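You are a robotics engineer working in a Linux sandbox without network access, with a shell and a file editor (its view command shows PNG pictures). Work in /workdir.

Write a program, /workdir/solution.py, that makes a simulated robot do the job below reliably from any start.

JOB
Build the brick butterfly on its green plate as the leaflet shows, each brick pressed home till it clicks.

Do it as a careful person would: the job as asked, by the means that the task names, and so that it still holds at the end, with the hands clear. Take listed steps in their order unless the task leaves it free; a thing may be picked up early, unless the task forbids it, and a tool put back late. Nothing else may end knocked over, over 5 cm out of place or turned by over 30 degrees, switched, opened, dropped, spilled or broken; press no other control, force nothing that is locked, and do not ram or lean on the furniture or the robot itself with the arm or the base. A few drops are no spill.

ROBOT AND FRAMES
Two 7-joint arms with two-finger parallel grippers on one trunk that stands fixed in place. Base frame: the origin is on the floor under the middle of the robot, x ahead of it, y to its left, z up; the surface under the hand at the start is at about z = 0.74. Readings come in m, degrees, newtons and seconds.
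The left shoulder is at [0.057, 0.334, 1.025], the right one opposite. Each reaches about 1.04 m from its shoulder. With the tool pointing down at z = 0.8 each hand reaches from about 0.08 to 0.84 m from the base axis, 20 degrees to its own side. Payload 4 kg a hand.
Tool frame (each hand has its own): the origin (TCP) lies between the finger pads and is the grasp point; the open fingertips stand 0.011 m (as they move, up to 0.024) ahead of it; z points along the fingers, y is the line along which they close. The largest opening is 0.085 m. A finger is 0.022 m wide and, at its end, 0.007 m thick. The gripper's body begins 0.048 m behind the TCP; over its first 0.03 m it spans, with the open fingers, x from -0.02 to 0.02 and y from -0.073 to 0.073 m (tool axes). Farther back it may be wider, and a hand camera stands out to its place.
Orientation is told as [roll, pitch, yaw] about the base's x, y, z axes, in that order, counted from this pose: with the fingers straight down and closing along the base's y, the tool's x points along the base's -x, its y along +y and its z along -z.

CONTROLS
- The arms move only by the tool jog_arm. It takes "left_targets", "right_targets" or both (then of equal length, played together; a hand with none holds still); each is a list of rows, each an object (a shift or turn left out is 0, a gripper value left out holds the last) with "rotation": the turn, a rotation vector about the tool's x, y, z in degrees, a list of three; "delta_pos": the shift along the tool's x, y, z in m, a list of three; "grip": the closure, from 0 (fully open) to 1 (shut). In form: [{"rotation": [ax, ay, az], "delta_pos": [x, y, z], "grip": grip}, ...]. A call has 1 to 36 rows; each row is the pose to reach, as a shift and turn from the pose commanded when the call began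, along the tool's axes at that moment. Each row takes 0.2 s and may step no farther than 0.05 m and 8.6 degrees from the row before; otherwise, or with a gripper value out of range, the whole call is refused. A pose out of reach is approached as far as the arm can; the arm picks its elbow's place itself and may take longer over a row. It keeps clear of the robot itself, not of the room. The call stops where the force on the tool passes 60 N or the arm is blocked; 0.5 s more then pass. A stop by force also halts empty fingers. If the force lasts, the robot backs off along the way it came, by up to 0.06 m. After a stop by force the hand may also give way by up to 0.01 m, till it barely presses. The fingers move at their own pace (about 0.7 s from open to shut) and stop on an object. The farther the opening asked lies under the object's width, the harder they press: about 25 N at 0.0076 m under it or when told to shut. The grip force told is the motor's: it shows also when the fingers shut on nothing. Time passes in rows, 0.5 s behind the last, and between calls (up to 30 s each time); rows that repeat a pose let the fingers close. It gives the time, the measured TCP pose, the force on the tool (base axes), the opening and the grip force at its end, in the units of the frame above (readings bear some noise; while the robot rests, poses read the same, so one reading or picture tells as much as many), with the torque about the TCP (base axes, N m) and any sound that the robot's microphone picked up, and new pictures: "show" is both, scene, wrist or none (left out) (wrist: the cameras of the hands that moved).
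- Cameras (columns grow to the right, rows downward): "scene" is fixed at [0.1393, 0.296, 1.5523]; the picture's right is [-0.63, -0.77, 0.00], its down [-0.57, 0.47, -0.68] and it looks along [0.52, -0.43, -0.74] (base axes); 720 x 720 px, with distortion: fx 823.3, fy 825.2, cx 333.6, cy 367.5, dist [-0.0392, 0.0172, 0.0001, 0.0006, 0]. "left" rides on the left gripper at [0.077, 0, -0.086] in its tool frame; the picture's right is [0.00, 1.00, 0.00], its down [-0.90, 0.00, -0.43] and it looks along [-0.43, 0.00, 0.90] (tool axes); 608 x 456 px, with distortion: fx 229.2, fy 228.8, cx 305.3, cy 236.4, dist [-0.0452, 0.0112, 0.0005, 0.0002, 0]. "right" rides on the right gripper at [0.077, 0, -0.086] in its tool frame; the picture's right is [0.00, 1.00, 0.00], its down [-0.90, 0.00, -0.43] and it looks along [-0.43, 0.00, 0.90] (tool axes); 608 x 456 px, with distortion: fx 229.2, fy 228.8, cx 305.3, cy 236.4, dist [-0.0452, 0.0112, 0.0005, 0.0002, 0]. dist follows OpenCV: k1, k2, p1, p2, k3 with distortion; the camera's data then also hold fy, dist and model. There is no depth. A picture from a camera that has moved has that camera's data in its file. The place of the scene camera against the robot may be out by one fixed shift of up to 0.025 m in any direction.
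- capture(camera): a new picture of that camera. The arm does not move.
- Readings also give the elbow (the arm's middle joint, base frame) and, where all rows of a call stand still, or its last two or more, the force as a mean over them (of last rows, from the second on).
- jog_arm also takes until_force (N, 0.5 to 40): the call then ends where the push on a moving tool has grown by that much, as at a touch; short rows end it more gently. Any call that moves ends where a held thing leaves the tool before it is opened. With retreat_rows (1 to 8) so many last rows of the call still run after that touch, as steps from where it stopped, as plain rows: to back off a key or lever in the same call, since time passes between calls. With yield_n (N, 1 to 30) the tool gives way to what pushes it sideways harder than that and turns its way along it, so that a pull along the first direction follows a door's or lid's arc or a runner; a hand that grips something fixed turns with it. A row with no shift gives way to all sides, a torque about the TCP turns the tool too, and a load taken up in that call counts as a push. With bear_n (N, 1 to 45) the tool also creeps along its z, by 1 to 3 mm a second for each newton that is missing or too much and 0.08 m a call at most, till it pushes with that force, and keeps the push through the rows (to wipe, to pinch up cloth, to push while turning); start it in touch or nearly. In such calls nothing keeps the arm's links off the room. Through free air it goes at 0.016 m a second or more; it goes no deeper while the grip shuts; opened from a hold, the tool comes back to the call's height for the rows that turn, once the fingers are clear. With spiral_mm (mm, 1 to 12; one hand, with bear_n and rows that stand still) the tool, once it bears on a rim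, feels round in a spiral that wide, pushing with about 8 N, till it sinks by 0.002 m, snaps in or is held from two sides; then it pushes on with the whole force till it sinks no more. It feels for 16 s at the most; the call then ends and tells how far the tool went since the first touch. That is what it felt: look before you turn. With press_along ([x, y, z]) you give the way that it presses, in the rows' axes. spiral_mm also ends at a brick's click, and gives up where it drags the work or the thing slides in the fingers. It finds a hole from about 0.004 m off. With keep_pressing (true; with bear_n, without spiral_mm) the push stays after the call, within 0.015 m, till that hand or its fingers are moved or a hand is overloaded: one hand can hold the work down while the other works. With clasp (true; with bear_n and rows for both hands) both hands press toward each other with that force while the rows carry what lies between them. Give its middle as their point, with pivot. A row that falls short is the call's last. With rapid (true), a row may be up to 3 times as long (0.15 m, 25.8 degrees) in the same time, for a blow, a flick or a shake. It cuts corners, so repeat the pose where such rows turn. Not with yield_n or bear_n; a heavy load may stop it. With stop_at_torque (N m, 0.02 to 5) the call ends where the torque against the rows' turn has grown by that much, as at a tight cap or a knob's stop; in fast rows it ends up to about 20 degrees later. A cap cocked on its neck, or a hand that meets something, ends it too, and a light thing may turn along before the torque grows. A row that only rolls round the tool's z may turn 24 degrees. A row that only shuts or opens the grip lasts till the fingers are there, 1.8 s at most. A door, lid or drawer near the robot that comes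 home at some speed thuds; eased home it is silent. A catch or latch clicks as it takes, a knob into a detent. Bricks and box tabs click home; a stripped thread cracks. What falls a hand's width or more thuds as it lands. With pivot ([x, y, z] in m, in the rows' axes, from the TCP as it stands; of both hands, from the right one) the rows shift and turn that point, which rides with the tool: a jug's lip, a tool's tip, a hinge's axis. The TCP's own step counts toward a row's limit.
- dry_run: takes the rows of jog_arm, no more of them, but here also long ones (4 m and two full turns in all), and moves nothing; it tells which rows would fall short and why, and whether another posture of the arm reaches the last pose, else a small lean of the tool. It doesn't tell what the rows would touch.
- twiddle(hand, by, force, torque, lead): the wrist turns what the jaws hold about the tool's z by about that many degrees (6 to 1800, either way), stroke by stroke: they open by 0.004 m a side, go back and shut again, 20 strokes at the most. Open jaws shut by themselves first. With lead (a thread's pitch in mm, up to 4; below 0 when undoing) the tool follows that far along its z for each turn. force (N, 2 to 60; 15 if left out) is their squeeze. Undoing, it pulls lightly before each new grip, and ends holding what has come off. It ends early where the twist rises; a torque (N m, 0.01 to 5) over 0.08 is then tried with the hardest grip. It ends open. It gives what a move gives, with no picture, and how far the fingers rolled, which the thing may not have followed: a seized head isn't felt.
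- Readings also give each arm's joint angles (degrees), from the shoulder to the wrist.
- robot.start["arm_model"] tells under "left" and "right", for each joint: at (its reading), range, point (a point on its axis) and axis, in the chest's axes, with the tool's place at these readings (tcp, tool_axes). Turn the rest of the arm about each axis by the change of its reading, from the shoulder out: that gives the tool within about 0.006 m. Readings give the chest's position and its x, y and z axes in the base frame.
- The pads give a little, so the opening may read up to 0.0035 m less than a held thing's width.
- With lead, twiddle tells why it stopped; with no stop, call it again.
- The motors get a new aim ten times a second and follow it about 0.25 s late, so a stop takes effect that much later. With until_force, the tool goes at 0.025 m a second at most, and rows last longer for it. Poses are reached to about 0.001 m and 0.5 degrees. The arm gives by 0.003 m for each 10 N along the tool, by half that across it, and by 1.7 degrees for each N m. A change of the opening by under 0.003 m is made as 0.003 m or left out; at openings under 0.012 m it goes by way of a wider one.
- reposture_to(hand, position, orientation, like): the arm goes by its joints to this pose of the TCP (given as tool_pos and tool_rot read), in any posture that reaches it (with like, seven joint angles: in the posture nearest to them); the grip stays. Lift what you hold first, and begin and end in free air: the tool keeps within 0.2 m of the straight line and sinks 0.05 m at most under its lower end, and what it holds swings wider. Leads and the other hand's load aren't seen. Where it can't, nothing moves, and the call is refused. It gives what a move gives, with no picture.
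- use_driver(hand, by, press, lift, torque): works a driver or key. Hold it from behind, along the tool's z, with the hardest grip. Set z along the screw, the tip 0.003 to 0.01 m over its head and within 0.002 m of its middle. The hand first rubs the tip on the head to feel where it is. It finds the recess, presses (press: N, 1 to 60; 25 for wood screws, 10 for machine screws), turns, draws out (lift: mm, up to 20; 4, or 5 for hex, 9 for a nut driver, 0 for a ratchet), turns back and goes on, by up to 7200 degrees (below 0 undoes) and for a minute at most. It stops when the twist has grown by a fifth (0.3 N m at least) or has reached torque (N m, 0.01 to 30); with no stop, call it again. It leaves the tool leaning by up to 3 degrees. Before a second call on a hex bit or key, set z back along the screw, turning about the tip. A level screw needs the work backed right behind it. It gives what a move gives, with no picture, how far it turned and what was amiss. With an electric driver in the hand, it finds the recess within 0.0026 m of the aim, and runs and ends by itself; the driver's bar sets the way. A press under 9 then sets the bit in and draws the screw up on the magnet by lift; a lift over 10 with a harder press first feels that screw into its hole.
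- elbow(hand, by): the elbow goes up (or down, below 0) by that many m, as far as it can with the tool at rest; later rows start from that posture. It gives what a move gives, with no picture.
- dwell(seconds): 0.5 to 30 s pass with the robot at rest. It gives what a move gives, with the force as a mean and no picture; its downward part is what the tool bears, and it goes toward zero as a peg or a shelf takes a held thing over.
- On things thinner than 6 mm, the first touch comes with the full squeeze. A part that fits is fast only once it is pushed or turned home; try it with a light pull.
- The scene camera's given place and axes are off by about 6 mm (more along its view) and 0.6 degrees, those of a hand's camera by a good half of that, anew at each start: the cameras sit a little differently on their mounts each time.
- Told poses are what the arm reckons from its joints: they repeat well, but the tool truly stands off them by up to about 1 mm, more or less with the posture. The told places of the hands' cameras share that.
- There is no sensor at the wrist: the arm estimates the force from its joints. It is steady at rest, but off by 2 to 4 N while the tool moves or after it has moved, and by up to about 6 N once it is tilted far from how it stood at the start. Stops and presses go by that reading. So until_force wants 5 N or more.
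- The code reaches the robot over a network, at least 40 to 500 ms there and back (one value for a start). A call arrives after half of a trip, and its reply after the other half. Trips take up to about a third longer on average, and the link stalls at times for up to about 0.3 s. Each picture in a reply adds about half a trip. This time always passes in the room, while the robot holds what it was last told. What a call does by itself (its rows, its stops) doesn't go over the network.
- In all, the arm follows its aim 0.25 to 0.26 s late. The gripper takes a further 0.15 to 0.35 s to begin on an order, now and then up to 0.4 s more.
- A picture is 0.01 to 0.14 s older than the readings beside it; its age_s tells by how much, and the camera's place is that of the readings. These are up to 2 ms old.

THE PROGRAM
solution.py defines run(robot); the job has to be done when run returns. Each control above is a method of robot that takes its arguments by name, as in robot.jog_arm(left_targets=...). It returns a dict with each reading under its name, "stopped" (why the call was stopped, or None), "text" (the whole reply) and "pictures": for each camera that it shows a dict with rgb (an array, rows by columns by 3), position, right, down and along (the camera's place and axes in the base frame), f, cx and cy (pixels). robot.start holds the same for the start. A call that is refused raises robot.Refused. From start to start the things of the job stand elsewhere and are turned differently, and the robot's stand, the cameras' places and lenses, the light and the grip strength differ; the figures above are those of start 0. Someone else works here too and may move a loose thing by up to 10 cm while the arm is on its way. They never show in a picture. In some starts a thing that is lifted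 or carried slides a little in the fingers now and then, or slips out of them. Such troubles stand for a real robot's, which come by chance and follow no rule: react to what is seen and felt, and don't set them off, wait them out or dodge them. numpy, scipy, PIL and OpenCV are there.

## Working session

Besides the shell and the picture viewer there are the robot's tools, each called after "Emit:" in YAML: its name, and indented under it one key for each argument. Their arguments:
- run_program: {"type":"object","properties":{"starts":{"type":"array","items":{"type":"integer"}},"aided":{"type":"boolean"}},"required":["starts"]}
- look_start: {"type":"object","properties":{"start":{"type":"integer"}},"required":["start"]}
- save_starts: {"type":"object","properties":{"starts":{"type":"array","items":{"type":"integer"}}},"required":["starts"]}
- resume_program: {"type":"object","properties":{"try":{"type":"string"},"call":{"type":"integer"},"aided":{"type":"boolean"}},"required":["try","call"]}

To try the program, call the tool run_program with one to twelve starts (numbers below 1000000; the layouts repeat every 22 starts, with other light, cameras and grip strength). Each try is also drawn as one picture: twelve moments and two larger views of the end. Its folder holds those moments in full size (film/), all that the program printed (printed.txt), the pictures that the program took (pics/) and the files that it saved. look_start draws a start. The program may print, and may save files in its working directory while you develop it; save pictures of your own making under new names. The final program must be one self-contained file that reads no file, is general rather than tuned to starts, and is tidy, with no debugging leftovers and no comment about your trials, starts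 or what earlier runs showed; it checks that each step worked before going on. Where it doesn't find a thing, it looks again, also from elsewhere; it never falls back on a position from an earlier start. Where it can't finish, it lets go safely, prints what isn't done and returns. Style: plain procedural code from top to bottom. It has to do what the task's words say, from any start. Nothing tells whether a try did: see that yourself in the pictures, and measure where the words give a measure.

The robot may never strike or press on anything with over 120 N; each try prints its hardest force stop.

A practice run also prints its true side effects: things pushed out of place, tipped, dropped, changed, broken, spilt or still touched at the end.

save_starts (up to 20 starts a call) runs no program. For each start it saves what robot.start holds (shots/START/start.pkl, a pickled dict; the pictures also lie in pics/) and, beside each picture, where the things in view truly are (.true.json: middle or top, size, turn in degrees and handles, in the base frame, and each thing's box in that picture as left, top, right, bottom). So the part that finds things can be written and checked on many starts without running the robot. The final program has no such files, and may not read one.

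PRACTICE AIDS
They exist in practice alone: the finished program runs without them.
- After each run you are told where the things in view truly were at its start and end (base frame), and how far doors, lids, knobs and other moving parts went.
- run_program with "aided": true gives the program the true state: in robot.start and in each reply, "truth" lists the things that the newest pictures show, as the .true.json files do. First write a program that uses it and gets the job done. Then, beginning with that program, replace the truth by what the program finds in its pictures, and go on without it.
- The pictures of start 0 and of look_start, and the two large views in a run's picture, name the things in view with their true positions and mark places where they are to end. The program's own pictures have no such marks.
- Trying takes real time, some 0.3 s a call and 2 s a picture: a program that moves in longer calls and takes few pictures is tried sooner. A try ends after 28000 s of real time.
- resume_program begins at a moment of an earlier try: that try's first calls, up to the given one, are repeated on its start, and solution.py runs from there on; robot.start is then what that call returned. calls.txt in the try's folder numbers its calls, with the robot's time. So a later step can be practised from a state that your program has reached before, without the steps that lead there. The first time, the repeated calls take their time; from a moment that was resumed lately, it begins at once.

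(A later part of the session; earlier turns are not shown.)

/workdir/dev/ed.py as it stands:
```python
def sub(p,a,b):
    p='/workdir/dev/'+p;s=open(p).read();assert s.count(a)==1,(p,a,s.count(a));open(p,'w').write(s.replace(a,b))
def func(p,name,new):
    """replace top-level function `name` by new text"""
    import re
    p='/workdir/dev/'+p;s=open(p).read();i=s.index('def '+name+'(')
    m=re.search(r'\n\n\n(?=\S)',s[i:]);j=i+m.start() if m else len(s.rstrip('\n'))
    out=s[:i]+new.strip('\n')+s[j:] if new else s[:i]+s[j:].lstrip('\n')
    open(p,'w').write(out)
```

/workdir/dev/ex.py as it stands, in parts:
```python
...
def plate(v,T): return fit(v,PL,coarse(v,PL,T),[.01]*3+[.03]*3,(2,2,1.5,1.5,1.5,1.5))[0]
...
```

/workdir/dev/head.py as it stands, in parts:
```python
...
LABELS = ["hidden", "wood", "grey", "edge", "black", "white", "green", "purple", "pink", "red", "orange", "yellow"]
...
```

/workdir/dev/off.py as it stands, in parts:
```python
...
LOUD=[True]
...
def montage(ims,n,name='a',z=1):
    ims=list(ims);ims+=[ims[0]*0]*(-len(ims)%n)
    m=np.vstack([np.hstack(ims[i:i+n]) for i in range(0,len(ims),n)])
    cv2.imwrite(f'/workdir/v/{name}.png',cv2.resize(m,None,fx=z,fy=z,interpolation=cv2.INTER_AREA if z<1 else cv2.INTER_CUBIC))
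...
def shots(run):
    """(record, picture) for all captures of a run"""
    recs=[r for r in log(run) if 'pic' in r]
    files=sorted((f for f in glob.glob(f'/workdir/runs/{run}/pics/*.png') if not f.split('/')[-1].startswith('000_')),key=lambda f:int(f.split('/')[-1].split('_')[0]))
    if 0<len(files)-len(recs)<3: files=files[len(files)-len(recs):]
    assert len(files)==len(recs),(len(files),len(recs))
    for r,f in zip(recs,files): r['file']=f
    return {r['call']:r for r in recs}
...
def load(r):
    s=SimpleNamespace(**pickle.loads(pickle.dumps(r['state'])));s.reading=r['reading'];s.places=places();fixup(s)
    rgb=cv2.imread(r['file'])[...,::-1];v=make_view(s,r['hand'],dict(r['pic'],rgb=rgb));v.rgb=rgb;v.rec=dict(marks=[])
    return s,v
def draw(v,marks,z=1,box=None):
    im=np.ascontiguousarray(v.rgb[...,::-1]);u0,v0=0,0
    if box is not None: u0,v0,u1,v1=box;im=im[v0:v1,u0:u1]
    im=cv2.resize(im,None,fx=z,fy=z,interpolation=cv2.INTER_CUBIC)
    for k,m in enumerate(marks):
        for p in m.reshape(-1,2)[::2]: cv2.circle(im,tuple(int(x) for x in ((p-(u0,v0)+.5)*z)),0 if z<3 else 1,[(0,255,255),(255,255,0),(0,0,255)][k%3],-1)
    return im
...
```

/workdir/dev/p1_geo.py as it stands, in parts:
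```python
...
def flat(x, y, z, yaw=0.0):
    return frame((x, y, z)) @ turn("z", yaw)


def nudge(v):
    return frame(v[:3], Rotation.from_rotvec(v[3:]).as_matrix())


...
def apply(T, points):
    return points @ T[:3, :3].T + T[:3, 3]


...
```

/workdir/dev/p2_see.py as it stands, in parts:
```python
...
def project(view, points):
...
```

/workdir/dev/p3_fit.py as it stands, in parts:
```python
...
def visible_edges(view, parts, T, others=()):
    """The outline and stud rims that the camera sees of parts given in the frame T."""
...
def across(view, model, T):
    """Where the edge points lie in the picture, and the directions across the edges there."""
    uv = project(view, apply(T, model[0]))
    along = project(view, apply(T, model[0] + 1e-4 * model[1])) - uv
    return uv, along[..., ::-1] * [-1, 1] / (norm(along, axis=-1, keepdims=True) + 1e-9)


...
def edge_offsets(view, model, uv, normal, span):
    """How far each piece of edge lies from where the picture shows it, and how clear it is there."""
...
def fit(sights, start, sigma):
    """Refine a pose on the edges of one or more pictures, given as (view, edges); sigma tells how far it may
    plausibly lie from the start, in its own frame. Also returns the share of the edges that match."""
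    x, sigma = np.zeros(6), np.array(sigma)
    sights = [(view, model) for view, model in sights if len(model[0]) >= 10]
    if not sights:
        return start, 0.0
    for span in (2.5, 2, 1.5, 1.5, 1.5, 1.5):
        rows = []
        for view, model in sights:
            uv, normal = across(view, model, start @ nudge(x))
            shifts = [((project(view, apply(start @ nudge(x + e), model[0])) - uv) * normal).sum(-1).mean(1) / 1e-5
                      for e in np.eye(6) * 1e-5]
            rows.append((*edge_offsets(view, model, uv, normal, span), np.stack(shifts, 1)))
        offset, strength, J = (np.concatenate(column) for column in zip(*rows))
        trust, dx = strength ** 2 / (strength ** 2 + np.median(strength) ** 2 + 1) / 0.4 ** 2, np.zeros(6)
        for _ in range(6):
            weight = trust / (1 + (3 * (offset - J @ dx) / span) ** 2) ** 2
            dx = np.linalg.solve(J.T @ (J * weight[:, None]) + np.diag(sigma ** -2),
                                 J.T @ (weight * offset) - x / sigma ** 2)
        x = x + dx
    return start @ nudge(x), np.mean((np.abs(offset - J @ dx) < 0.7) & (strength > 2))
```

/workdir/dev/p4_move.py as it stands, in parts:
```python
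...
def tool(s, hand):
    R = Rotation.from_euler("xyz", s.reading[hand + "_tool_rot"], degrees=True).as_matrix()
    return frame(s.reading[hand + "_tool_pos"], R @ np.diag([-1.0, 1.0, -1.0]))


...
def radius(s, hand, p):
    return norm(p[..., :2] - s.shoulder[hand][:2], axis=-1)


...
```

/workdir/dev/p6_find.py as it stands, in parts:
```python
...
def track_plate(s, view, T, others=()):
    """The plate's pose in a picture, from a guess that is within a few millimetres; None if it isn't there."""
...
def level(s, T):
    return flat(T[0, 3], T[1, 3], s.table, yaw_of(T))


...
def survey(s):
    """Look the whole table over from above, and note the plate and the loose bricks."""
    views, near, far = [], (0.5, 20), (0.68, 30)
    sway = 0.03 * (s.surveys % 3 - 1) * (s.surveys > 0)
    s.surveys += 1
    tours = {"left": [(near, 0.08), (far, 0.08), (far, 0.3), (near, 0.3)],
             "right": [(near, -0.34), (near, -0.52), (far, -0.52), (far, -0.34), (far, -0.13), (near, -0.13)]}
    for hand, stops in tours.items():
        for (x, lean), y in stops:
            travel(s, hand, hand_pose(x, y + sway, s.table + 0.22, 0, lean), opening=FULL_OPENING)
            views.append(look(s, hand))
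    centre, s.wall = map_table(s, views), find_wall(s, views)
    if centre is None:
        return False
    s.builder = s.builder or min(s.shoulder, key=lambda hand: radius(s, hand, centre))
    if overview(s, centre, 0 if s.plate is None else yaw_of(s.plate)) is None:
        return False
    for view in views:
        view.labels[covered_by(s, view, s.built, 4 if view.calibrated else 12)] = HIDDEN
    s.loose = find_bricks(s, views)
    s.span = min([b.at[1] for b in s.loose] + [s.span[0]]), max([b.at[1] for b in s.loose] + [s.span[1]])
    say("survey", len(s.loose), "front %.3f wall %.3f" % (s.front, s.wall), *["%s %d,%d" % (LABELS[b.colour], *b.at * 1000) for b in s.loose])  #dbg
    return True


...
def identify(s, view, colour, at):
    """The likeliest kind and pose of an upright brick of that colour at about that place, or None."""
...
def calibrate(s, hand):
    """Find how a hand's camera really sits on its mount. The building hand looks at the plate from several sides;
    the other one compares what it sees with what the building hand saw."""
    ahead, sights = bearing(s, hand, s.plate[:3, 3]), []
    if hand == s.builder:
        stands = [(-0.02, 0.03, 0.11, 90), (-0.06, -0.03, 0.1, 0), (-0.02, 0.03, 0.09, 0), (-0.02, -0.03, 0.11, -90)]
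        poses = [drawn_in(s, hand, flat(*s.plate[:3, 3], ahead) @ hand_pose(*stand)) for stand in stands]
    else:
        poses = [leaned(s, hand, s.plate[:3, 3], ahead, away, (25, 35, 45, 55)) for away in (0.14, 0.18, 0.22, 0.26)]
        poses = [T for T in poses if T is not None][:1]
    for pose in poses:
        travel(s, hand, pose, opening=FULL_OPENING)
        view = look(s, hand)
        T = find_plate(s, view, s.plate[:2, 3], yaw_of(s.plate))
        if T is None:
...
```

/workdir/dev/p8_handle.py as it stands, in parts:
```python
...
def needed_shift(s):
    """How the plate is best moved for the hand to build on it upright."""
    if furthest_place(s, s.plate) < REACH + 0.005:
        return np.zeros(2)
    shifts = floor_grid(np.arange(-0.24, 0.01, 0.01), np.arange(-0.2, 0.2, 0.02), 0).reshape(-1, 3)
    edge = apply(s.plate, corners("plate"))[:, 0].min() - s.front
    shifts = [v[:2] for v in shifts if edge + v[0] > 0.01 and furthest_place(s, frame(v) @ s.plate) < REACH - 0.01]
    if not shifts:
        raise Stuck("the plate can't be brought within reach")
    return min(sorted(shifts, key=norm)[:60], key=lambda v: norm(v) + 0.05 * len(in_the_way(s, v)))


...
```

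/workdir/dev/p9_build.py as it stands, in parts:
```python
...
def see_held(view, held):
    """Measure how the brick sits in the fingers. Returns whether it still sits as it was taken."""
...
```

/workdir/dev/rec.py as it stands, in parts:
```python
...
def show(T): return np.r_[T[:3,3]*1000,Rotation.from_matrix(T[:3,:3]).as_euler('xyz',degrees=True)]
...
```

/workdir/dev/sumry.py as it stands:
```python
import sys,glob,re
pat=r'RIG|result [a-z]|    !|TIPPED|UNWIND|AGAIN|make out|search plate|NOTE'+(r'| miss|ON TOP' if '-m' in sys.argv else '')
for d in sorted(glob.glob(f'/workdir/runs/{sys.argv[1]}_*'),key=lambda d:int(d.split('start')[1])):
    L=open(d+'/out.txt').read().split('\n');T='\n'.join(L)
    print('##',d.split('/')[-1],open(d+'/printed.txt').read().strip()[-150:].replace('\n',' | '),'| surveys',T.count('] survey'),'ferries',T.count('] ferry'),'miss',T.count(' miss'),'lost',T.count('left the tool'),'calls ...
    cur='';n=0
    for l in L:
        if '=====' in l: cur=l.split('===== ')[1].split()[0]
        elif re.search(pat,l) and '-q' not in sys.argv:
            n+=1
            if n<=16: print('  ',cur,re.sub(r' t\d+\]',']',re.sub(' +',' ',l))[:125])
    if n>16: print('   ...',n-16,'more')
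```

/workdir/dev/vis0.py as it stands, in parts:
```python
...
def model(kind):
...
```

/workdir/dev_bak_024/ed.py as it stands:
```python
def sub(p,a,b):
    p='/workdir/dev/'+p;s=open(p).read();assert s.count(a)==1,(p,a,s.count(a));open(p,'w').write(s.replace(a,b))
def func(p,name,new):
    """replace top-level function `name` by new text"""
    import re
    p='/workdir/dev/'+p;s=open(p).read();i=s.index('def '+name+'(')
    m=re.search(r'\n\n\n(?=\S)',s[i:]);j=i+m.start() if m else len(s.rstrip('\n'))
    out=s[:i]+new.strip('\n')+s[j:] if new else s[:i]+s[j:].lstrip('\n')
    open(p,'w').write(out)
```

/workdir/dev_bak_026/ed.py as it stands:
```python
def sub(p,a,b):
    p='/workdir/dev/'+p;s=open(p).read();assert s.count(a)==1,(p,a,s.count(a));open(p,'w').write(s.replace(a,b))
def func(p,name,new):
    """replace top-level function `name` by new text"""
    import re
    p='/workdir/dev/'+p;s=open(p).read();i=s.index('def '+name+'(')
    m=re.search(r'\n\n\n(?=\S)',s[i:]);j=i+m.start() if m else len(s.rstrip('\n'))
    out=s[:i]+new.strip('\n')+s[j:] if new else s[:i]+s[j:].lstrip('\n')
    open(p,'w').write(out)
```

```bash
cd /workdir/dev && python - <<'E'
from ed import *
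sub('p6_find.py','''        stands = [(-0.02, 0.03, 0.11, 90), (-0.06, -0.03, 0.1, 0), (-0.02, 0.03, 0.09, 0), (-0.02, -0.03, 0.11, -90)]
''','''        lean = np.interp(radius(s, hand, s.plate[:3, 3]), [0.74, 0.85], [0, 35])
        stands = [(-0.02, 0.03, 0.11, 90), (-0.06, -0.03, 0.1, 0, lean),
                  (-0.02, 0.03, 0.09, 0, lean), (-0.02, -0.03, 0.11, -90)]
''')
sub('p6_find.py','''    s.builder = s.builder or min(s.shoulder, key=lambda hand: radius(s, hand, centre))
''','''    if not s.calibrated:
        s.builder = min(s.shoulder, key=lambda hand: radius(s, hand, centre))
''')
E
cat > b_left.py <<'E'
# practice rig: the left hand builds
real_overview=overview
def overview(s,*a):
    s.builder='left'
    return real_overview(s,*a)
E
cd .. && python dev/build.py with b_left.py; python dev/sumry.py 027 | cut -c1-250; for n in 19 21; do grep -c "study" runs/027_start$n/out.txt; grep "study\|ferry pink\|ferry yellow" runs/027_start$n/out.txt | cut -c1-120; done
```

```text
1796 lines
## 027_start8 Not done: 20 bricks are still missing, because the table and the plate couldn't be measured. | surveys 3 ferries 0 miss 0 lost 0 calls [96 t234
## 027_start19 The butterfly is built. | surveys 3 ferries 18 miss 5 lost 2 calls [945 t2132
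   0 [107] result askew
   0 [109] ! left stopped in row 8 (left hand): the held thing left the tool; the commanded pose is now the measured one off 79.1
   0 [145] search plate [589.99 69.94 762.1 ] 0.75
   0 [153] make out black | 2x3 [601. 67. 762.] up [ 0. -0. 1.] sc 35.3 sh 0.74 | 2x3 [601. 67. 762.] up [ 0. -0. 1.] sc 35.2 sh 0
   0 [153] ferry black 2x3 [0.6 0.07] TIPPED ('left', '0', '0.064 0.01')
   0 [172] result askew
   1 [227] result askew
   3 [285] result askew
   4 [333] ! left stopped in row 1 (left hand): the held thing left the tool; the commanded pose is now the measured one off 183.6
   4 [336] result lost
   4 [369] search plate [606.35 -80.8 795.1 ] 0.22
   8 [505] result askew
   11 [619] result askew
   11 [632] result askew
   11 [646] result askew
   13 [736] ! left heard: pop off 0.5
   ... 1 more
## 027_start20 Not done: 20 bricks are still missing, because the table and the plate couldn't be measured. | surveys 3 ferries 0 miss 0 lost 0 calls [98 t216
## 027_start21 The butterfly is built. | surveys 5 ferries 12 miss 2 lost 0 calls [801 t1614
   5 [221] make out orange | 2x2 [ 734. -400. 753.] up [-0.06 0.04 1. ] sc 42.8 sh 0.55 | 2x2 [ 734. -400. 753.] up [-0.06 0.04 1.
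   7 [285] make out purple | 2x3 [ 818. -434. 753.] up [-0.02 0.02 1. ] sc 55.8 sh 0.50 | 2x3 [ 818. -434. 753.] up [-0.03 0.01 1.
   7 [321] make out purple | 2x3 [ 818. -434. 753.] up [-0.01 0. 1. ] sc 53.1 sh 0.47 | 2x3 [ 818. -434. 753.] up [-0.01 0. 1. ] s
   7 [357] make out purple | 2x3 [ 818. -434. 753.] up [-0.01 0.01 1. ] sc 55.5 sh 0.51 | 2x3 [ 818. -434. 753.] up [-0.01 0.01 1.
   9 [428] make out orange | slope [ 636. -392. 754.] up [-0.02 0.02 1. ] sc 36.8 sh 0.58 | slope [ 636. -392. 754.] up [-0.02 0.0
   11 [488] make out pink | 2x2 [ 672. -630. 753.] up [-0.02 -0.01 1. ] sc 45.8 sh 0.63 | 2x2 [ 672. -630. 753.] up [-0.02 -0. 1. ]
   17 [654] make out black | slope [ 619. -453. 753.] up [0. 0.01 1. ] sc 24.5 sh 0.49 | slope [ 618. -454. 755.] up [0.17 0.13 0.9
   17 [690] make out black | slope [ 618. -454. 754.] up [0.11 0.04 0.99] sc 24.8 sh 0.49 | slope [ 619. -453. 754.] up [0.01 0.02 
1
[153 t371]   study black ['2x3'] [589.99  69.94 762.1 ] 4
[560 t1305] ferry pink 2x2 [0.78 0.4 ]  ('left', '15', '0.048 0.34')
[602 t1391] ferry pink 2x2 [ 0.64 -0.38]  ('right', '-0', '0.048 0.80')
[710 t1643] ferry yellow 2x2 [ 0.59 -0.61]  ('right', '0', '0.048 0.80')
8
[60 t135] ferry yellow 2x2 [0.75 0.06]  ('left', '15', '0.048 0.26')
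[221 t463]   study orange ['2x2', 'slope'] [ 734.2 -401.2  751.2] 4
[285 t591]   study purple ['2x3'] [ 816.9 -434.7  751.2] 4
[321 t668]   study purple ['2x3'] [ 818.71 -434.85  751.6 ] 4
[357 t744]   study purple ['2x3'] [ 819.6  -433.86  751.6 ] 4
[428 t889]   study orange ['slope'] [ 639.42 -393.77  751.6 ] 4
[488 t1009]   study pink ['2x2'] [ 676.42 -630.77  751.6 ] 3
[488 t1009] ferry pink 2x2 [ 0.67 -0.63]  ('right', '0', '0.048 1.16')
[654 t1331]   study black ['slope'] [ 623.6  -454.86  751.6 ] 4
[690 t1407]   study black ['slope'] [ 622.23 -453.55  751.6 ] 4
```

Emit:
run_program:
  starts: [8,30]
  aided: true

```text
start 8: the program ran to its end; ended at 102 s after 39 calls; force stops 0; side effects: none; picture: runs/028_start8/film.png
truly, at the start (base frame, m): green base plate middle [0.743, -0.171, 0.745], turned 8.0 degrees; black two-by-three brick middle [0.641, 0.07, 0.752], turned -1.0 degrees; black two-by-three brick middle [0.73, -0.413, 0.752], turned -17.0 degrees; purple two-by-three brick middle [0.578, -0.079, 0.752], turned -56.0 degrees; purple two-by-three brick middle [0.746, 0.166, 0.752], turned -92.0 degrees; orange two-by-two brick middle [0.571, -0.313, 0.752], turned 2.0 degrees; orange two-by-two brick middle [0.669, -0.474, 0.752], turned 143.0 degrees; purple two-by-three brick middle [0.577, -0.383, 0.752], turned -94.0 degrees; purple two-by-three brick middle [0.543, 0.188, 0.752], turned 38.0 degrees; orange two-by-two sloped brick middle [0.687, -0.61, 0.752], turned -70.0 degrees; orange two-by-two sloped brick middle [0.537, 0.063, 0.752], turned -99.0 degrees; pink two-by-two brick middle [0.566, -0.468, 0.752], turned -124.0 degrees; pink two-by-two brick middle [0.739, -0.044, 0.752], turned 2.0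 degrees; black two-by-two sloped brick middle [0.591, -0.53, 0.752], turned 30.0 degrees; yellow two-by-two brick middle [0.553, -0.223, 0.752], turned -128.0 degrees; black two-by-two brick middle [0.879, 0.019, 0.752], turned 174.0 degrees
truly, at the end (base frame, m): green base plate middle [0.743, -0.171, 0.745], turned 8.0 degrees; black two-by-three brick middle [0.641, 0.07, 0.752], turned -1.0 degrees; black two-by-three brick middle [0.73, -0.413, 0.752], turned -17.0 degrees; purple two-by-three brick middle [0.578, -0.079, 0.752], turned -56.0 degrees; purple two-by-three brick middle [0.746, 0.166, 0.752], turned -92.0 degrees; orange two-by-two brick middle [0.571, -0.313, 0.752], turned 2.0 degrees; orange two-by-two brick middle [0.669, -0.474, 0.752], turned 143.0 degrees; purple two-by-three brick middle [0.577, -0.383, 0.752], turned -94.0 degrees; purple two-by-three brick middle [0.543, 0.188, 0.752], turned 38.0 degrees; orange two-by-two sloped brick middle [0.687, -0.61, 0.752], turned -70.0 degrees; orange two-by-two sloped brick middle [0.537, 0.063, 0.752], turned -99.0 degrees; pink two-by-two brick middle [0.566, -0.468, 0.752], turned -124.0 degrees; pink two-by-two brick middle [0.739, -0.044, 0.752], turned 2.0 degrees; black two-by-two sloped brick middle [0.591, -0.53, 0.752], turned 30.0 degrees; yellow two-by-two brick middle [0.553, -0.223, 0.752], turned -128.0 degrees; black two-by-two brick middle [0.879, 0.019, 0.752], turned 174.0 degrees
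Not done: 20 bricks are still missing, because the plate can't be brought within reach.

start 30: the program ran to its end; ended at 109 s after 39 calls; force stops 0; side effects: none; picture: runs/028_start30/film.png
truly, at the start (base frame, m): green base plate middle [0.743, -0.171, 0.745], turned 8.0 degrees; black two-by-three brick middle [0.641, 0.07, 0.752], turned -1.0 degrees; black two-by-three brick middle [0.73, -0.413, 0.752], turned -17.0 degrees; purple two-by-three brick middle [0.578, -0.078, 0.752], turned -56.0 degrees; purple two-by-three brick middle [0.745, 0.166, 0.752], turned -92.0 degrees; orange two-by-two brick middle [0.572, -0.313, 0.752], turned 2.0 degrees; orange two-by-two brick middle [0.67, -0.474, 0.752], turned 143.0 degrees; purple two-by-three brick middle [0.577, -0.383, 0.752], turned -94.0 degrees; purple two-by-three brick middle [0.543, 0.188, 0.752], turned 38.0 degrees; orange two-by-two sloped brick middle [0.687, -0.61, 0.752], turned -70.0 degrees; orange two-by-two sloped brick middle [0.537, 0.063, 0.752], turned -99.0 degrees; pink two-by-two brick middle [0.566, -0.468, 0.752], turned -124.0 degrees; pink two-by-two brick middle [0.739, -0.044, 0.752], turned 2.0 degrees; black two-by-two sloped brick middle [0.591, -0.53, 0.752], turned 30.0 degrees; yellow two-by-two brick middle [0.553, -0.223, 0.752], turned -128.0 degrees; black two-by-two brick middle [0.879, 0.019, 0.752], turned 174.0 degrees
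truly, at the end (base frame, m): green base plate middle [0.743, -0.171, 0.745], turned 8.0 degrees; black two-by-three brick middle [0.641, 0.07, 0.752], turned -1.0 degrees; black two-by-three brick middle [0.73, -0.413, 0.752], turned -17.0 degrees; purple two-by-three brick middle [0.578, -0.078, 0.752], turned -56.0 degrees; purple two-by-three brick middle [0.745, 0.166, 0.752], turned -92.0 degrees; orange two-by-two brick middle [0.572, -0.313, 0.752], turned 2.0 degrees; orange two-by-two brick middle [0.67, -0.474, 0.752], turned 143.0 degrees; purple two-by-three brick middle [0.577, -0.383, 0.752], turned -94.0 degrees; purple two-by-three brick middle [0.543, 0.188, 0.752], turned 38.0 degrees; orange two-by-two sloped brick middle [0.687, -0.61, 0.752], turned -70.0 degrees; orange two-by-two sloped brick middle [0.537, 0.063, 0.752], turned -99.0 degrees; pink two-by-two brick middle [0.566, -0.468, 0.752], turned -124.0 degrees; pink two-by-two brick middle [0.739, -0.044, 0.752], turned 2.0 degrees; black two-by-two sloped brick middle [0.591, -0.53, 0.752], turned 30.0 degrees; yellow two-by-two brick middle [0.553, -0.223, 0.752], turned -128.0 degrees; black two-by-two brick middle [0.879, 0.019, 0.752], turned 174.0 degrees
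Not done: 20 bricks are still missing, because the plate can't be brought within reach.
```

```bash
cd /workdir/dev && python - <<'E'
from ed import *
sub('p8_handle.py','np.arange(-0.24, 0.01, 0.01), np.arange(-0.2, 0.2, 0.02)','np.arange(-0.32, 0.01, 0.01), np.arange(-0.3, 0.31, 0.02)')
E
grep -H calibration ../runs/*_start21/out.txt ../runs/028_*/out.txt | cut -c9-150; grep "identify" ../runs/027_start21/out.txt | cut -c1-110 | awk '{print}' | grep -- "\[ *[0-9.]* -[3-6][0-9][0-9]" | head -20; python - <<'E'
import glob,re,numpy as np
for f in sorted(glob.glob('/workdir/runs/02[4567]_start*/out.txt')):
    L=open(f).read().split('\n');sh=[]
    for l in L:
        m=re.search(r'identify \w+ \| \w+ \[\s*(\S+)\s+(\S+).*? sh (\S+)',l)
        if m: sh.append((float(m[2]),float(m[3])))
    sh=np.array(sh)
    if len(sh): print(f.split('/')[3][4:],'%.2f/%.2f/%d'%(np.median(sh[:,1]),np.percentile(sh[:,1],10),sum('study' in l for l in L)),end='  ')
E
```

```text
026_start21/out.txt:[38 t84] calibration left [ 0.99 -5.01  0.03] [ 0.07 -0.03  0.05] worst 0.575077469327105
026_start21/out.txt:[239 t525] calibration right [-0.86  1.31 -1.3 ] [ 0.75 -0.04  0.66] worst 0.3934131356384385
027_start21/out.txt:[38 t86] calibration left [ 0.53 -4.96 -0.1 ] [ 0.04  0.1  -0.21] worst 0.5865775971834758
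027_start21/out.txt:[177 t371] calibration right [-1.35  1.21 -2.37] [ 0.64  0.21 -0.25] worst 0.33451379305367956
028_start30/out.txt:[38 t101] calibration left [0.19 2.39 0.18] [-0.06  0.28 -0.16] worst 0.6030034911269638
028_start8/out.txt:[38 t95] calibration left [-0.38  0.54 -6.27] [0.29 0.14 0.05] worst 0.6470744865781749
[213 t449]   identify orange | 2x2 [ 734.2 -400.   741.2    5.5] sc 7.8 cov 13.3 sh 0.57 st [23 22 19 21] | sl
[277 t579]   identify purple | 2x3 [ 818.3 -434.4  741.    92.2] sc 10.3 cov 17.1 sh 0.62 st [20 22 22 24 22 2
[313 t655]   identify purple | 2x3 [ 817.8 -434.2  740.7   93.8] sc 10.0 cov 17.1 sh 0.59 st [22 24 24 23 21 1
[349 t732]   identify purple | 2x3 [ 817.8 -434.4  740.7   94. ] sc 9.8 cov 16.9 sh 0.58 st [22 23 23 25 18 19
[420 t877]   identify orange | slope [ 635.8 -392.   741.2  138.5] sc 6.8 cov 11.6 sh 0.67 st [20 20] | slope 
[482 t1000]   identify pink | 2x2 [ 672.7 -630.2  740.8   23.8] sc 8.0 cov 12.7 sh 0.65 st [21 25 23 26]
[522 t1090]   identify black | slope [ 535.9 -395.9  740.9   65.4] sc 7.0 cov 10.4 sh 0.82 st [ 9 10] | 2x2 [ 
[646 t1318]   identify black | slope [ 619.4 -453.7  740.3 -155.3] sc 5.5 cov 6.6 sh 0.67 st [ 9 10] | slope [
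[682 t1393]   identify black | slope [ 619.7 -453.8  740.3 -155.4] sc 5.7 cov 7.1 sh 0.69 st [11 11] | slope [
start31 0.94/0.86/1  start33 0.98/0.90/0  start35 0.96/0.91/0  start37 0.96/0.90/0  start38 0.98/0.85/0  start40 0.84/0.70/3  start44 0.96/0.86/1  start47 0.96/0.87/0  start50 0.85/0.78/0  start53 0.98/0.91/1  start55 0.92/0.88/0  start57 0.93/0.81/2  start67 0.82/0.72/0  start68 0.97/0.94/0  start70 0.81/0.71/3  start71 0.95/0.87/1  start73 0.94/0.88/1  start74 0.92/0.79/2  start76 0.94/0.88/1  start78 0.92/0.83/1  start80 0.94/0.84/3  start85 0.96/0.88/1  start86 0.98/0.93/0  start87 0.94/0.88/2  start10 0.90/0.85/0  start19 0.99/0.92/0  start21 0.89/0.73/3  start19 0.96/0.86/1  start21 0.89/0.66/8  
```

```bash
cd /workdir/dev && cat > w4.py <<'E'
from off import *
sh=shots('027_start21');ims=[]
for c,kind,p in ((213,'2x2',(.7342,-.4,.741,5.5)),(277,'2x3',(.8183,-.4344,.741,92.2)),(482,'2x2',(.6727,-.6302,.7408,23.8)),(646,'slope',(.6194,-.4537,.7403,-155.3))):
    s,v=load(sh[c]);T=flat(*p);part=[(kind,np.eye(4))];m=visible_edges(v,part,T)
    T1,a=fit([(v,m)],T,(0.005,0.005,0.001,0.004,0.004,.2));T2,b=fit([(v,m)],T,(0.01,0.01,0.01,0.05,0.05,.2))
    uv,n=across(v,m,T1);off,st=edge_offsets(v,m,uv,n,1.5)
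    print(c,'%.2f %.2f'%(a,b),show(T2),'strength',np.percentile(st,[10,50,90]),'off rim',np.median(off[m[2]]).round(2),np.median(abs(off[m[2]])).round(2),'outline',np.median(abs(off[~m[2]])).round(2),'rim strong',np.mean(st[m[2]]>2).round(2))
    u,w=project(v,T[:3,3]+(0,0,.01)).astype(int);box=(u-45,w-45,u+45,w+45)
    ims.append(np.vstack([draw(v,[],3,box),draw(v,[project(v,apply(T1,m[0]))],3,box)]).astype(float).__mul__(1.8).clip(0,255).astype(np.uint8))
montage(ims,4)
E
python w4.py
```

```text
213 0.69 0.70 [ 735.3  -400.38  743.75   -0.56   -1.31    7.46] strength [12.21 31.45 41.54] off rim -0.62 0.62 outline 0.23 rim strong 0.98
277 0.61 0.64 [ 817.65 -434.29  742.29    1.94   -0.53   92.43] strength [12.65 21.57 40.68] off rim -0.45 0.45 outline 0.26 rim strong 1.0
482 0.62 0.68 [ 673.29 -630.62  742.71   -0.39   -1.56   23.6 ] strength [11.98 33.91 49.57] off rim -0.55 0.55 outline 0.17 rim strong 0.96
646 0.67 0.65 [ 619.21 -453.98  740.22    0.71   -0.69 -155.44] strength [ 1.05  8.72 17.29] off rim -0.29 0.32 outline 0.12 rim strong 0.83
```

View /workdir/v/a.png

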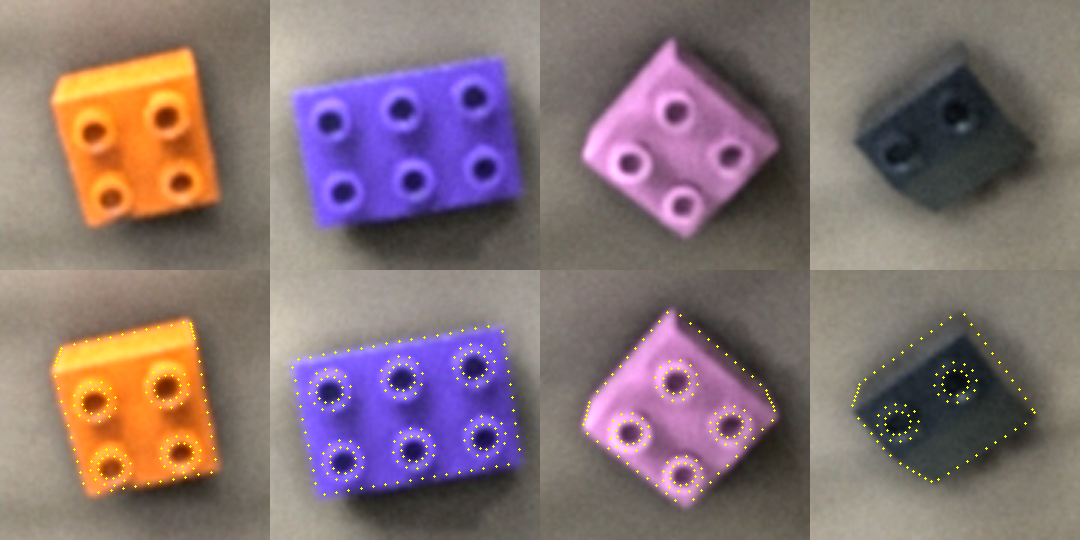

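```bash
cd /workdir/dev && python - <<'E'
from ed import *
sub('p3_fit.py','''    return start @ nudge(x), np.mean((np.abs(offset - J @ dx) < 0.7) & (strength > 2))''','''    miss, rim = offset - J @ dx, np.concatenate([model[2] for _, model in sights])
    widened_by_blur = rim * np.clip(np.median(np.r_[miss[rim], 0]), -0.7, 0)
    global OLD; OLD = np.mean((np.abs(miss) < 0.7) & (strength > 2))  #dbg
    return start @ nudge(x), np.mean((np.abs(miss - widened_by_blur) < 0.7) & (strength > 2))''')
E
cat > w5.py <<'E'
from off import *
import re
LOUD[0]=False
for f in sorted(glob.glob('/workdir/runs/02[34567]_start*/out.txt')):
    run=f.split('/')[3];L=open(f).read().split('\n');sh=None;o=[]
    for i,l in enumerate(L):
        m=re.search(r'^\[(\d+) .*identify (\w+) \| (\w+) \[\s*(\S+)\s+(\S+).*? sh (\S+)',l)
        if m and float(m[6])<(0.8 if m[2]=='black' else .7):
            try: sh=sh or shots(run)
            except Exception: break
            s,v=load(sh[int(m[1])]);r=identify(s,v,LABELS.index(m[2]),np.array([float(m[4]),float(m[5])])/1000)
            nxt=next((x for x in L[i+1:i+6] if 'make out' in x and m[2] in x),None)
            up=re.search(r'\| (\w+) .*?up \[\s*\S+\s+\S+\s+([-\d.]+)',nxt) if nxt and '|' in nxt else None
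            print(run[:3],run[9:],m[1],m[2],m[3],m[6],'->',r and '%s %.2f %s'%(r.kind,r.share,'SURE' if r.sure else ''),'| study:',up and (up[1],up[2]),flush=True)
E
timeout 560 python w5.py > /tmp/w5.txt; wc -l /tmp/w5.txt; grep -c SURE /tmp/w5.txt; grep -v "study: None" /tmp/w5.txt | cut -c1-100
```

```text
78 /tmp/w5.txt
48
023 0 623 white round 0.38 -> None | study: ('round', '0.03')
023 14 510 black slope 0.69 -> slope 0.67  | study: ('slope', '1.')
023 14 665 black slope 0.67 -> slope 0.67  | study: ('slope', '1.')
023 14 719 black slope 0.41 -> None | study: ('slope', '-0.76')
023 14 737 black slope 0.33 -> None | study: ('slope', '-0.76')
023 17 461 pink 2x2 0.32 -> None | study: ('2x2', '1.')
023 17 619 black 2x2 0.65 -> 2x2 0.73 SURE | study: ('2x2', '1.')
023 29 206 black 2x2 0.77 -> 2x2 0.84 SURE | study: ('2x3', '0.1')
023 29 211 black 2x3 0.12 -> None | study: ('2x3', '0.1')
023 30 614 white round 0.29 -> None | study: ('round', '0.03')
024 31 94 black slope 0.77 -> slope 0.77 SURE | study: ('2x3', '0.09')
024 31 99 black slope 0.16 -> None | study: ('2x3', '0.09')
024 40 724 black slope 0.63 -> slope 0.65  | study: ('slope', '0.11')
024 40 727 black slope 0.24 -> None | study: ('slope', '0.11')
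024 40 760 black slope 0.67 -> slope 0.67  | study: ('slope', '0.07')
024 40 763 black slope 0.37 -> None | study: ('slope', '0.07')
024 44 86 black slope 0.77 -> slope 0.79  | study: ('slope', '1.')
024 53 59 black 2x3 0.16 -> None | study: ('2x3', '0.54')
024 57 388 pink 2x2 0.53 -> None | study: ('2x2', '1.')
024 57 557 white round 0.62 -> round 0.62  | study: ('round', '1.')
025 70 589 white round 0.68 -> round 0.74 SURE | study: ('round', '1.')
025 73 480 white round 0.65 -> round 0.85 SURE | study: ('round', '1.')
025 74 452 black 2x2 0.73 -> 2x2 0.73  | study: ('2x2', '1.')
025 74 734 red round 0.44 -> None | study: ('round', '0.05')
025 80 633 white round 0.35 -> None | study: ('round', '-0.02')
025 80 756 red round 0.32 -> None | study: ('round', '0.05')
025 80 840 red round 0.47 -> None | study: ('round', '-0.01')
026 21 413 purple 2x3 0.62 -> 2x3 0.71 SURE | study: ('2x3', '1.')
027 21 213 orange 2x2 0.57 -> 2x2 0.78 SURE | study: ('2x2', '1.')
027 21 277 purple 2x3 0.62 -> 2x3 0.71 SURE | study: ('2x3', '1.')
027 21 313 purple 2x3 0.59 -> 2x3 0.75 SURE | study: ('2x3', '1.')
027 21 349 purple 2x3 0.58 -> 2x3 0.71 SURE | study: ('2x3', '1.')
027 21 420 orange slope 0.67 -> slope 0.76 SURE | study: ('slope', '1.')
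027 21 482 pink 2x2 0.65 -> 2x2 0.78 SURE | study: ('2x2', '1.')
027 21 646 black slope 0.67 -> slope 0.76 SURE | study: ('slope', '1.')
027 21 682 black slope 0.69 -> slope 0.73 SURE | study: ('slope', '0.99')
```

```bash
cd /workdir/dev && python - <<'E'
from ed import *
sub('p3_fit.py','''    miss, rim = offset - J @ dx, np.concatenate([model[2] for _, model in sights])
    widened_by_blur = rim * np.clip(np.median(np.r_[miss[rim], 0]), -0.7, 0)
    global OLD; OLD = np.mean((np.abs(miss) < 0.7) & (strength > 2))  #dbg
    return start @ nudge(x), np.mean((np.abs(miss - widened_by_blur) < 0.7) & (strength > 2))''','''    return start @ nudge(x), np.mean((np.abs(offset - J @ dx) < 0.7) & (strength > 2))''')
sub('p3_fit.py','''            rows.append((*edge_offsets(view, model, uv, normal, span), np.stack(shifts, 1)))
        offset, strength, J = (np.concatenate(column) for column in zip(*rows))
''','''            rows.append((*edge_offsets(view, model, uv, normal, span), np.stack(shifts, 1), model[2]))
        offset, strength, J, rim = (np.concatenate(column) for column in zip(*rows))
        offset[rim] -= np.clip(np.median(np.r_[offset[rim], 0]), -0.7, 0)  # blur makes all rims look wider
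''')
E
cat > w6.py <<'E'
from off import *
import re
LOUD[0]=False
newfit=fit;ns={};exec(open('/workdir/dev_bak_026/p3_fit.py').read(),globals(),ns);oldfit=ns['fit']
for run in sys.argv[1:]:
    L=open(f'/workdir/runs/{run}/out.txt').read().split('\n');sh=shots(run);A=[];B=[];H=[]
    for l in L:
        m=re.search(r'^\[(\d+) .*identify (\w+) \| (\w+) \[\s*(\S+)\s+(\S+)\s+(\S+)\s+(\S+?)\s*\]',l)
        if m:
            s,v=load(sh[int(m[1])]);T=flat(float(m[4])/1e3+.0005,float(m[5])/1e3,s.table,float(m[7]));mod=visible_edges(v,[(m[3],np.eye(4))],T)
            (a,sa),(b,sb)=(f([(v,mod)],T,(0.005,0.005,0.001,0.004,0.004,1e-4 if m[3]=='round' else .2)) for f in (oldfit,newfit));A.append([sa,sb,*((b-a)[:3,3]*1e3),(a[2,3]-s.table)*1e3,(b[2,3]-s.table)*1e3])
        m=re.search(r'^\[(\d+) .*held free',l)
        if m:
            c=int(m[1]);s,v=load(sh[c]);o=[]
            for f in (oldfit,newfit):
                fit=f;s,v=load(sh[c]);ok=see_held(v,s.held);T=track_plate(s,v,level(s,s.plate),[(s.held.brick.kind,v.tool@s.held.seen)]);o.append((ok,s.held.seen,T))
            H.append([o[0][0]!=o[1][0],(o[0][2] is None)!=(o[1][2] is None),*((o[1][1]-o[0][1])[:2,3]*1e3),*((o[1][2]-o[0][2])[:3,3]*1e3 if o[0][2] is not None and o[1][2] is not None else (0,0,0))])
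    A=np.array(A);H=np.array(H,float)
    print(run,'share p10/50',np.percentile(A[:,0],[10,50]),np.percentile(A[:,1],[10,50]),'dxy rms',np.sqrt((A[:,2:4]**2).mean(0)),'z',A[:,5:].mean(0),A[:,5:].std(0),'| held changed',H[:,:2].sum(0),'mean',H[:,2:].mean(0),'max',abs(H[:,2:]).max(0),flush=True)
E
timeout 560 python w6.py 027_start21 025_start70 025_start67 024_start40 025_start68
```

```text
027_start21 share p10/50 [0.63 0.9 ] [0.86 0.92] dxy rms [0.17 0.07] z [0.23 0.3 ] [0.43 0.5 ] | held changed [0. 0.] mean [0. 0. 0. 0. 0.] max [0. 0. 0. 0. 0.]
025_start70 share p10/50 [0.72 0.8 ] [0.78 0.93] dxy rms [0.14 0.11] z [0.23 0.26] [0.52 0.51] | held changed [0. 0.] mean [0. 0. 0. 0. 0.] max [0. 0. 0. 0. 0.]
025_start67 share p10/50 [0.71 0.82] [0.82 0.89] dxy rms [0.1  0.07] z [0.4  0.41] [0.59 0.53] | held changed [0. 0.] mean [0. 0. 0. 0. 0.] max [0. 0. 0. 0. 0.]
024_start40 share p10/50 [0.71 0.84] [0.78 0.89] dxy rms [0.12 0.08] z [0.44 0.42] [0.53 0.5 ] | held changed [0. 0.] mean [0. 0. 0. 0. 0.] max [0. 0. 0. 0. 0.]
```

```bash
cd /workdir/dev && sed -i 's/^                fit=f;s,v/                sys.modules["off"].fit=f;s,v/; s/^        if m:\n            s,v=load/XX/' w6.py && python - <<'E'
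s=open('/workdir/dev/w6.py').read()
s=s.replace("        if m:\n            s,v=load(sh[int(m[1])])","        if m and len(A)<3:\n            s,v=load(sh[int(m[1])])")
open('/workdir/dev/w6.py','w').write(s)
E
(timeout 570 python w6.py 025_start70 025_start68 024_start50 | sed 's/share.*|//' &  timeout 570 python w6.py 025_start67 024_start40 027_start19 | sed 's/share.*|//'; wait)
```

```text
025_start70  held changed [1. 0.] mean [ 0.    0.   -0.02  0.01  0.42] max [0.99 0.3  0.5  0.17 0.83]
025_start68  held changed [0. 0.] mean [0.   0.   0.01 0.   0.03] max [0.02 0.03 0.04 0.03 0.1 ]
024_start50  held changed [0. 0.] mean [0.01 0.02 0.04 0.01 0.18] max [0.15 0.15 0.35 0.22 0.56]
025_start67  held changed [3. 0.] mean [ 0.01  0.01  0.03 -0.01  0.26] max [1.25 0.28 0.29 0.18 0.68]
024_start40  held changed [6. 0.] mean [ 0.1  -0.01 -0.   -0.01  0.22] max [1.93 0.42 0.22 0.23 0.66]
027_start19  held changed [0. 0.] mean [-0.    0.01  0.01  0.01  0.13] max [0.12 0.29 0.11 0.13 0.29]
```

```bash
cd /workdir/dev && cat > w7.py <<'E'
from off import *
import re,off
newfit=fit;ns={};exec(open('/workdir/dev_bak_026/p3_fit.py').read(),globals(),ns);oldfit=ns['fit']
buf=[];off.say=lambda *a: buf.append(' '.join(map(str,a)))
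for run in sys.argv[1:]:
    L=open(f'/workdir/runs/{run}/out.txt').read().split('\n');sh=shots(run)
    for i,l in enumerate(L):
        m=re.search(r'^\[(\d+) .*held free',l)
        if m:
            c=int(m[1]);o=[];buf.clear()
            for f in (oldfit,newfit):
                off.fit=f;s,v=load(sh[c]);o.append((see_held(v,s.held),s.held.seen))
            if o[0][0]!=o[1][0] or norm((o[0][1]-o[1][1])[:2,3])>.0005:
                nxt=next((x for x in L[i+1:] if 'PRESS' in x or 'result' in x),'')
                print(run,c,LABELS[s.held.brick.colour],s.held.brick.kind,o[0][0],o[1][0],'\n ',re.sub(r'\s+',' ',buf[0]),'\n ',re.sub(r'\s+',' ',buf[1]),'\n   then',nxt[:90],flush=True)
E
(timeout 570 python w7.py 025_start70 025_start67 > /tmp/a & timeout 570 python w7.py 024_start40 > /tmp/b; wait); cat /tmp/a /tmp/b
```

```text
025_start70 373 orange slope False True 
   held free [-0.07 -0.32 2.09] [-0. 1.78 0.1 ] 0.83 firm [-1.04 0.46 31.02] [-0.02 0.01 0.01] 0.61 
   held free [-0.32 -0.34 1.74] [-0. 2.23 0.11] 0.86 firm [-1.06 0.53 31.02] [-0.02 -0.01 0.01] 0.78 
   then [373 t884] result askew
025_start70 416 orange slope True True 
   held free [1.16 0.03 2.62] [-0. -0.03 -0.02] 0.64 firm [-1.4 -0. 31.57] [-0. -0.02 0.02] 0.58 
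   held free [-1.42 0.12 0.08] [-0.01 1.93 -0.08] 0.81 firm [-0.93 -0.19 31.57] [-0. -0.03 0.03] 0.72 
   then [422 t987]   PRESS slope [0. 0.] off [-0.11  0.16] h 4.2 miss
025_start67 297 orange slope True False 
   held free [-1.48 0.02 2.5 ] [-0.05 -1.09 0.17] 0.78 firm [ 0.21 0.18 30.97] [-0.01 0.02 -0.08] 0.58 
   held free [-1.44 0.03 2.45] [-0.05 -1.16 0.15] 0.81 firm [ 0.21 0.18 30.97] [-0.01 0.02 -0.08] 0.58 
   then [300 t666] result askew
025_start67 316 orange slope False True 
   held free [-0.7 -0.28 2.22] [-0.05 -0.31 0.25] 0.78 firm [-0.57 -0.07 31.26] [-0.01 -0.01 -0.05] 0.44 
   held free [-0.61 -0.3 2.09] [-0.03 -0.53 0.23] 0.81 firm [-0.55 -0.3 31.26] [ 0. -0. -0.09] 0.67 
   then [316 t700] result askew
025_start67 363 orange slope True False 
   held free [-0.61 0.61 2.15] [ 0.04 -0.68 -0.06] 0.72 firm [-0.56 0.36 30.86] [ 0.01 -0. 0.05] 0.50 
   held free [-0.57 0.64 2.08] [ 0.01 -0.78 -0.04] 0.78 firm [-0.52 0.43 30.86] [ 0.01 -0. 0.03] 0.56 
   then [368 t804]   PRESS slope [0. 0.] off [-0.24 -0.01] h 0.6 CLICK
024_start40 215 orange 2x2 False False 
   held free [ 0.1 -1.14 -2.29] [-0.67 0.01 -0.02] 0.70 firm [-0.3 0.34 31.69] [-0.01 0.01 -0.02] 0.23 
   held free [ 0.08 -0.99 -2.51] [-0.33 -0.01 -0.06] 0.79 firm [-0.3 0.34 31.69] [-0.01 0.01 -0.02] 0.23 
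   then [215 t465] result askew
024_start40 425 pink 2x2 False True 
   held free [ 0.67 -0.18 2.41] [ 0.02 -0.57 0.11] 0.83 firm [-1.31 0.28 32.01] [-0.02 -0.06 -0.05] 0.63 
   held free [ 0.59 -0.18 2.37] [ 0.02 -0.17 0.1 ] 0.92 firm [-1.24 0.27 32. ] [-0.01 -0.07 -0.11] 0.72 
   then [425 t887] result askew
024_start40 569 yellow 2x2 True False 
   held free [-0.07 -1.13 2.83] [-0.14 -0.01 0.18] 0.78 firm [-0.92 0.05 32.13] [-0. -0.02 -0.01] 0.60 
   held free [-0.04 -1.01 2.65] [0.18 0. 0.09] 0.88 firm [-0.96 0.08 32.12] [-0. -0.05 -0.03] 0.67 
   then [577 t1156]   PRESS 2x2 [0. 0.] off [0.42 0.42] h 4.1 miss
024_start40 571 yellow 2x2 True False 
   held free [-0.25 -1.32 2.99] [-0.1 0.02 0.15] 0.80 firm [-0.76 0.22 32.12] [-0. -0.02 0.01] 0.62 
   held free [-0.23 -1.16 2.71] [0.23 0.02 0.04] 0.92 firm [-0.86 0.26 32.11] [-0.01 -0.07 0.03] 0.63 
   then [577 t1156]   PRESS 2x2 [0. 0.] off [0.42 0.42] h 4.1 miss
024_start40 579 yellow 2x2 True False 
   held free [-0.13 -0.95 2.53] [-0.15 0. 0.13] 0.85 firm [-0.79 0.1 32.11] [-0. -0. -0.02] 0.67 
   held free [-0.12 -0.81 2.31] [0.06 0. 0.06] 0.92 firm [-0.82 0.15 32.1 ] [-0.01 -0.03 -0.03] 0.70 
   then [588 t1171]   PRESS 2x2 [0.6 0. ] off [1.08 0.49] h 3.9 miss
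024_start40 582 yellow 2x2 True False 
   held free [-0.25 -1.28 2.99] [0.1 0.01 0.18] 0.80 firm [-0.67 0.22 32.12] [-0. 0. -0.01] 0.60 
   held free [-0.22 -1.13 2.72] [0.24 0.01 0.11] 0.93 firm [-0.77 0.25 32.11] [-0.01 -0.04 -0.03] 0.68 
   then [588 t1171]   PRESS 2x2 [0.6 0. ] off [1.08 0.49] h 3.9 miss
024_start40 697 white round False True 
   held free [ 1. -0.37 2.69] [-0.03 0.46 0. ] 0.85 firm [-0.54 0.33 31.56] [-0.01 0.03 0. ] 0.60 
   held free [ 0.83 -0.31 2.43] [-0.02 0.66 0. ] 0.85 firm [-0.53 0.37 31.56] [-0.01 0.03 0. ] 0.70 
   then [697 t1384] result askew
```

```bash
cd /workdir && python dev/build.py
```

```text
1790 lines
```

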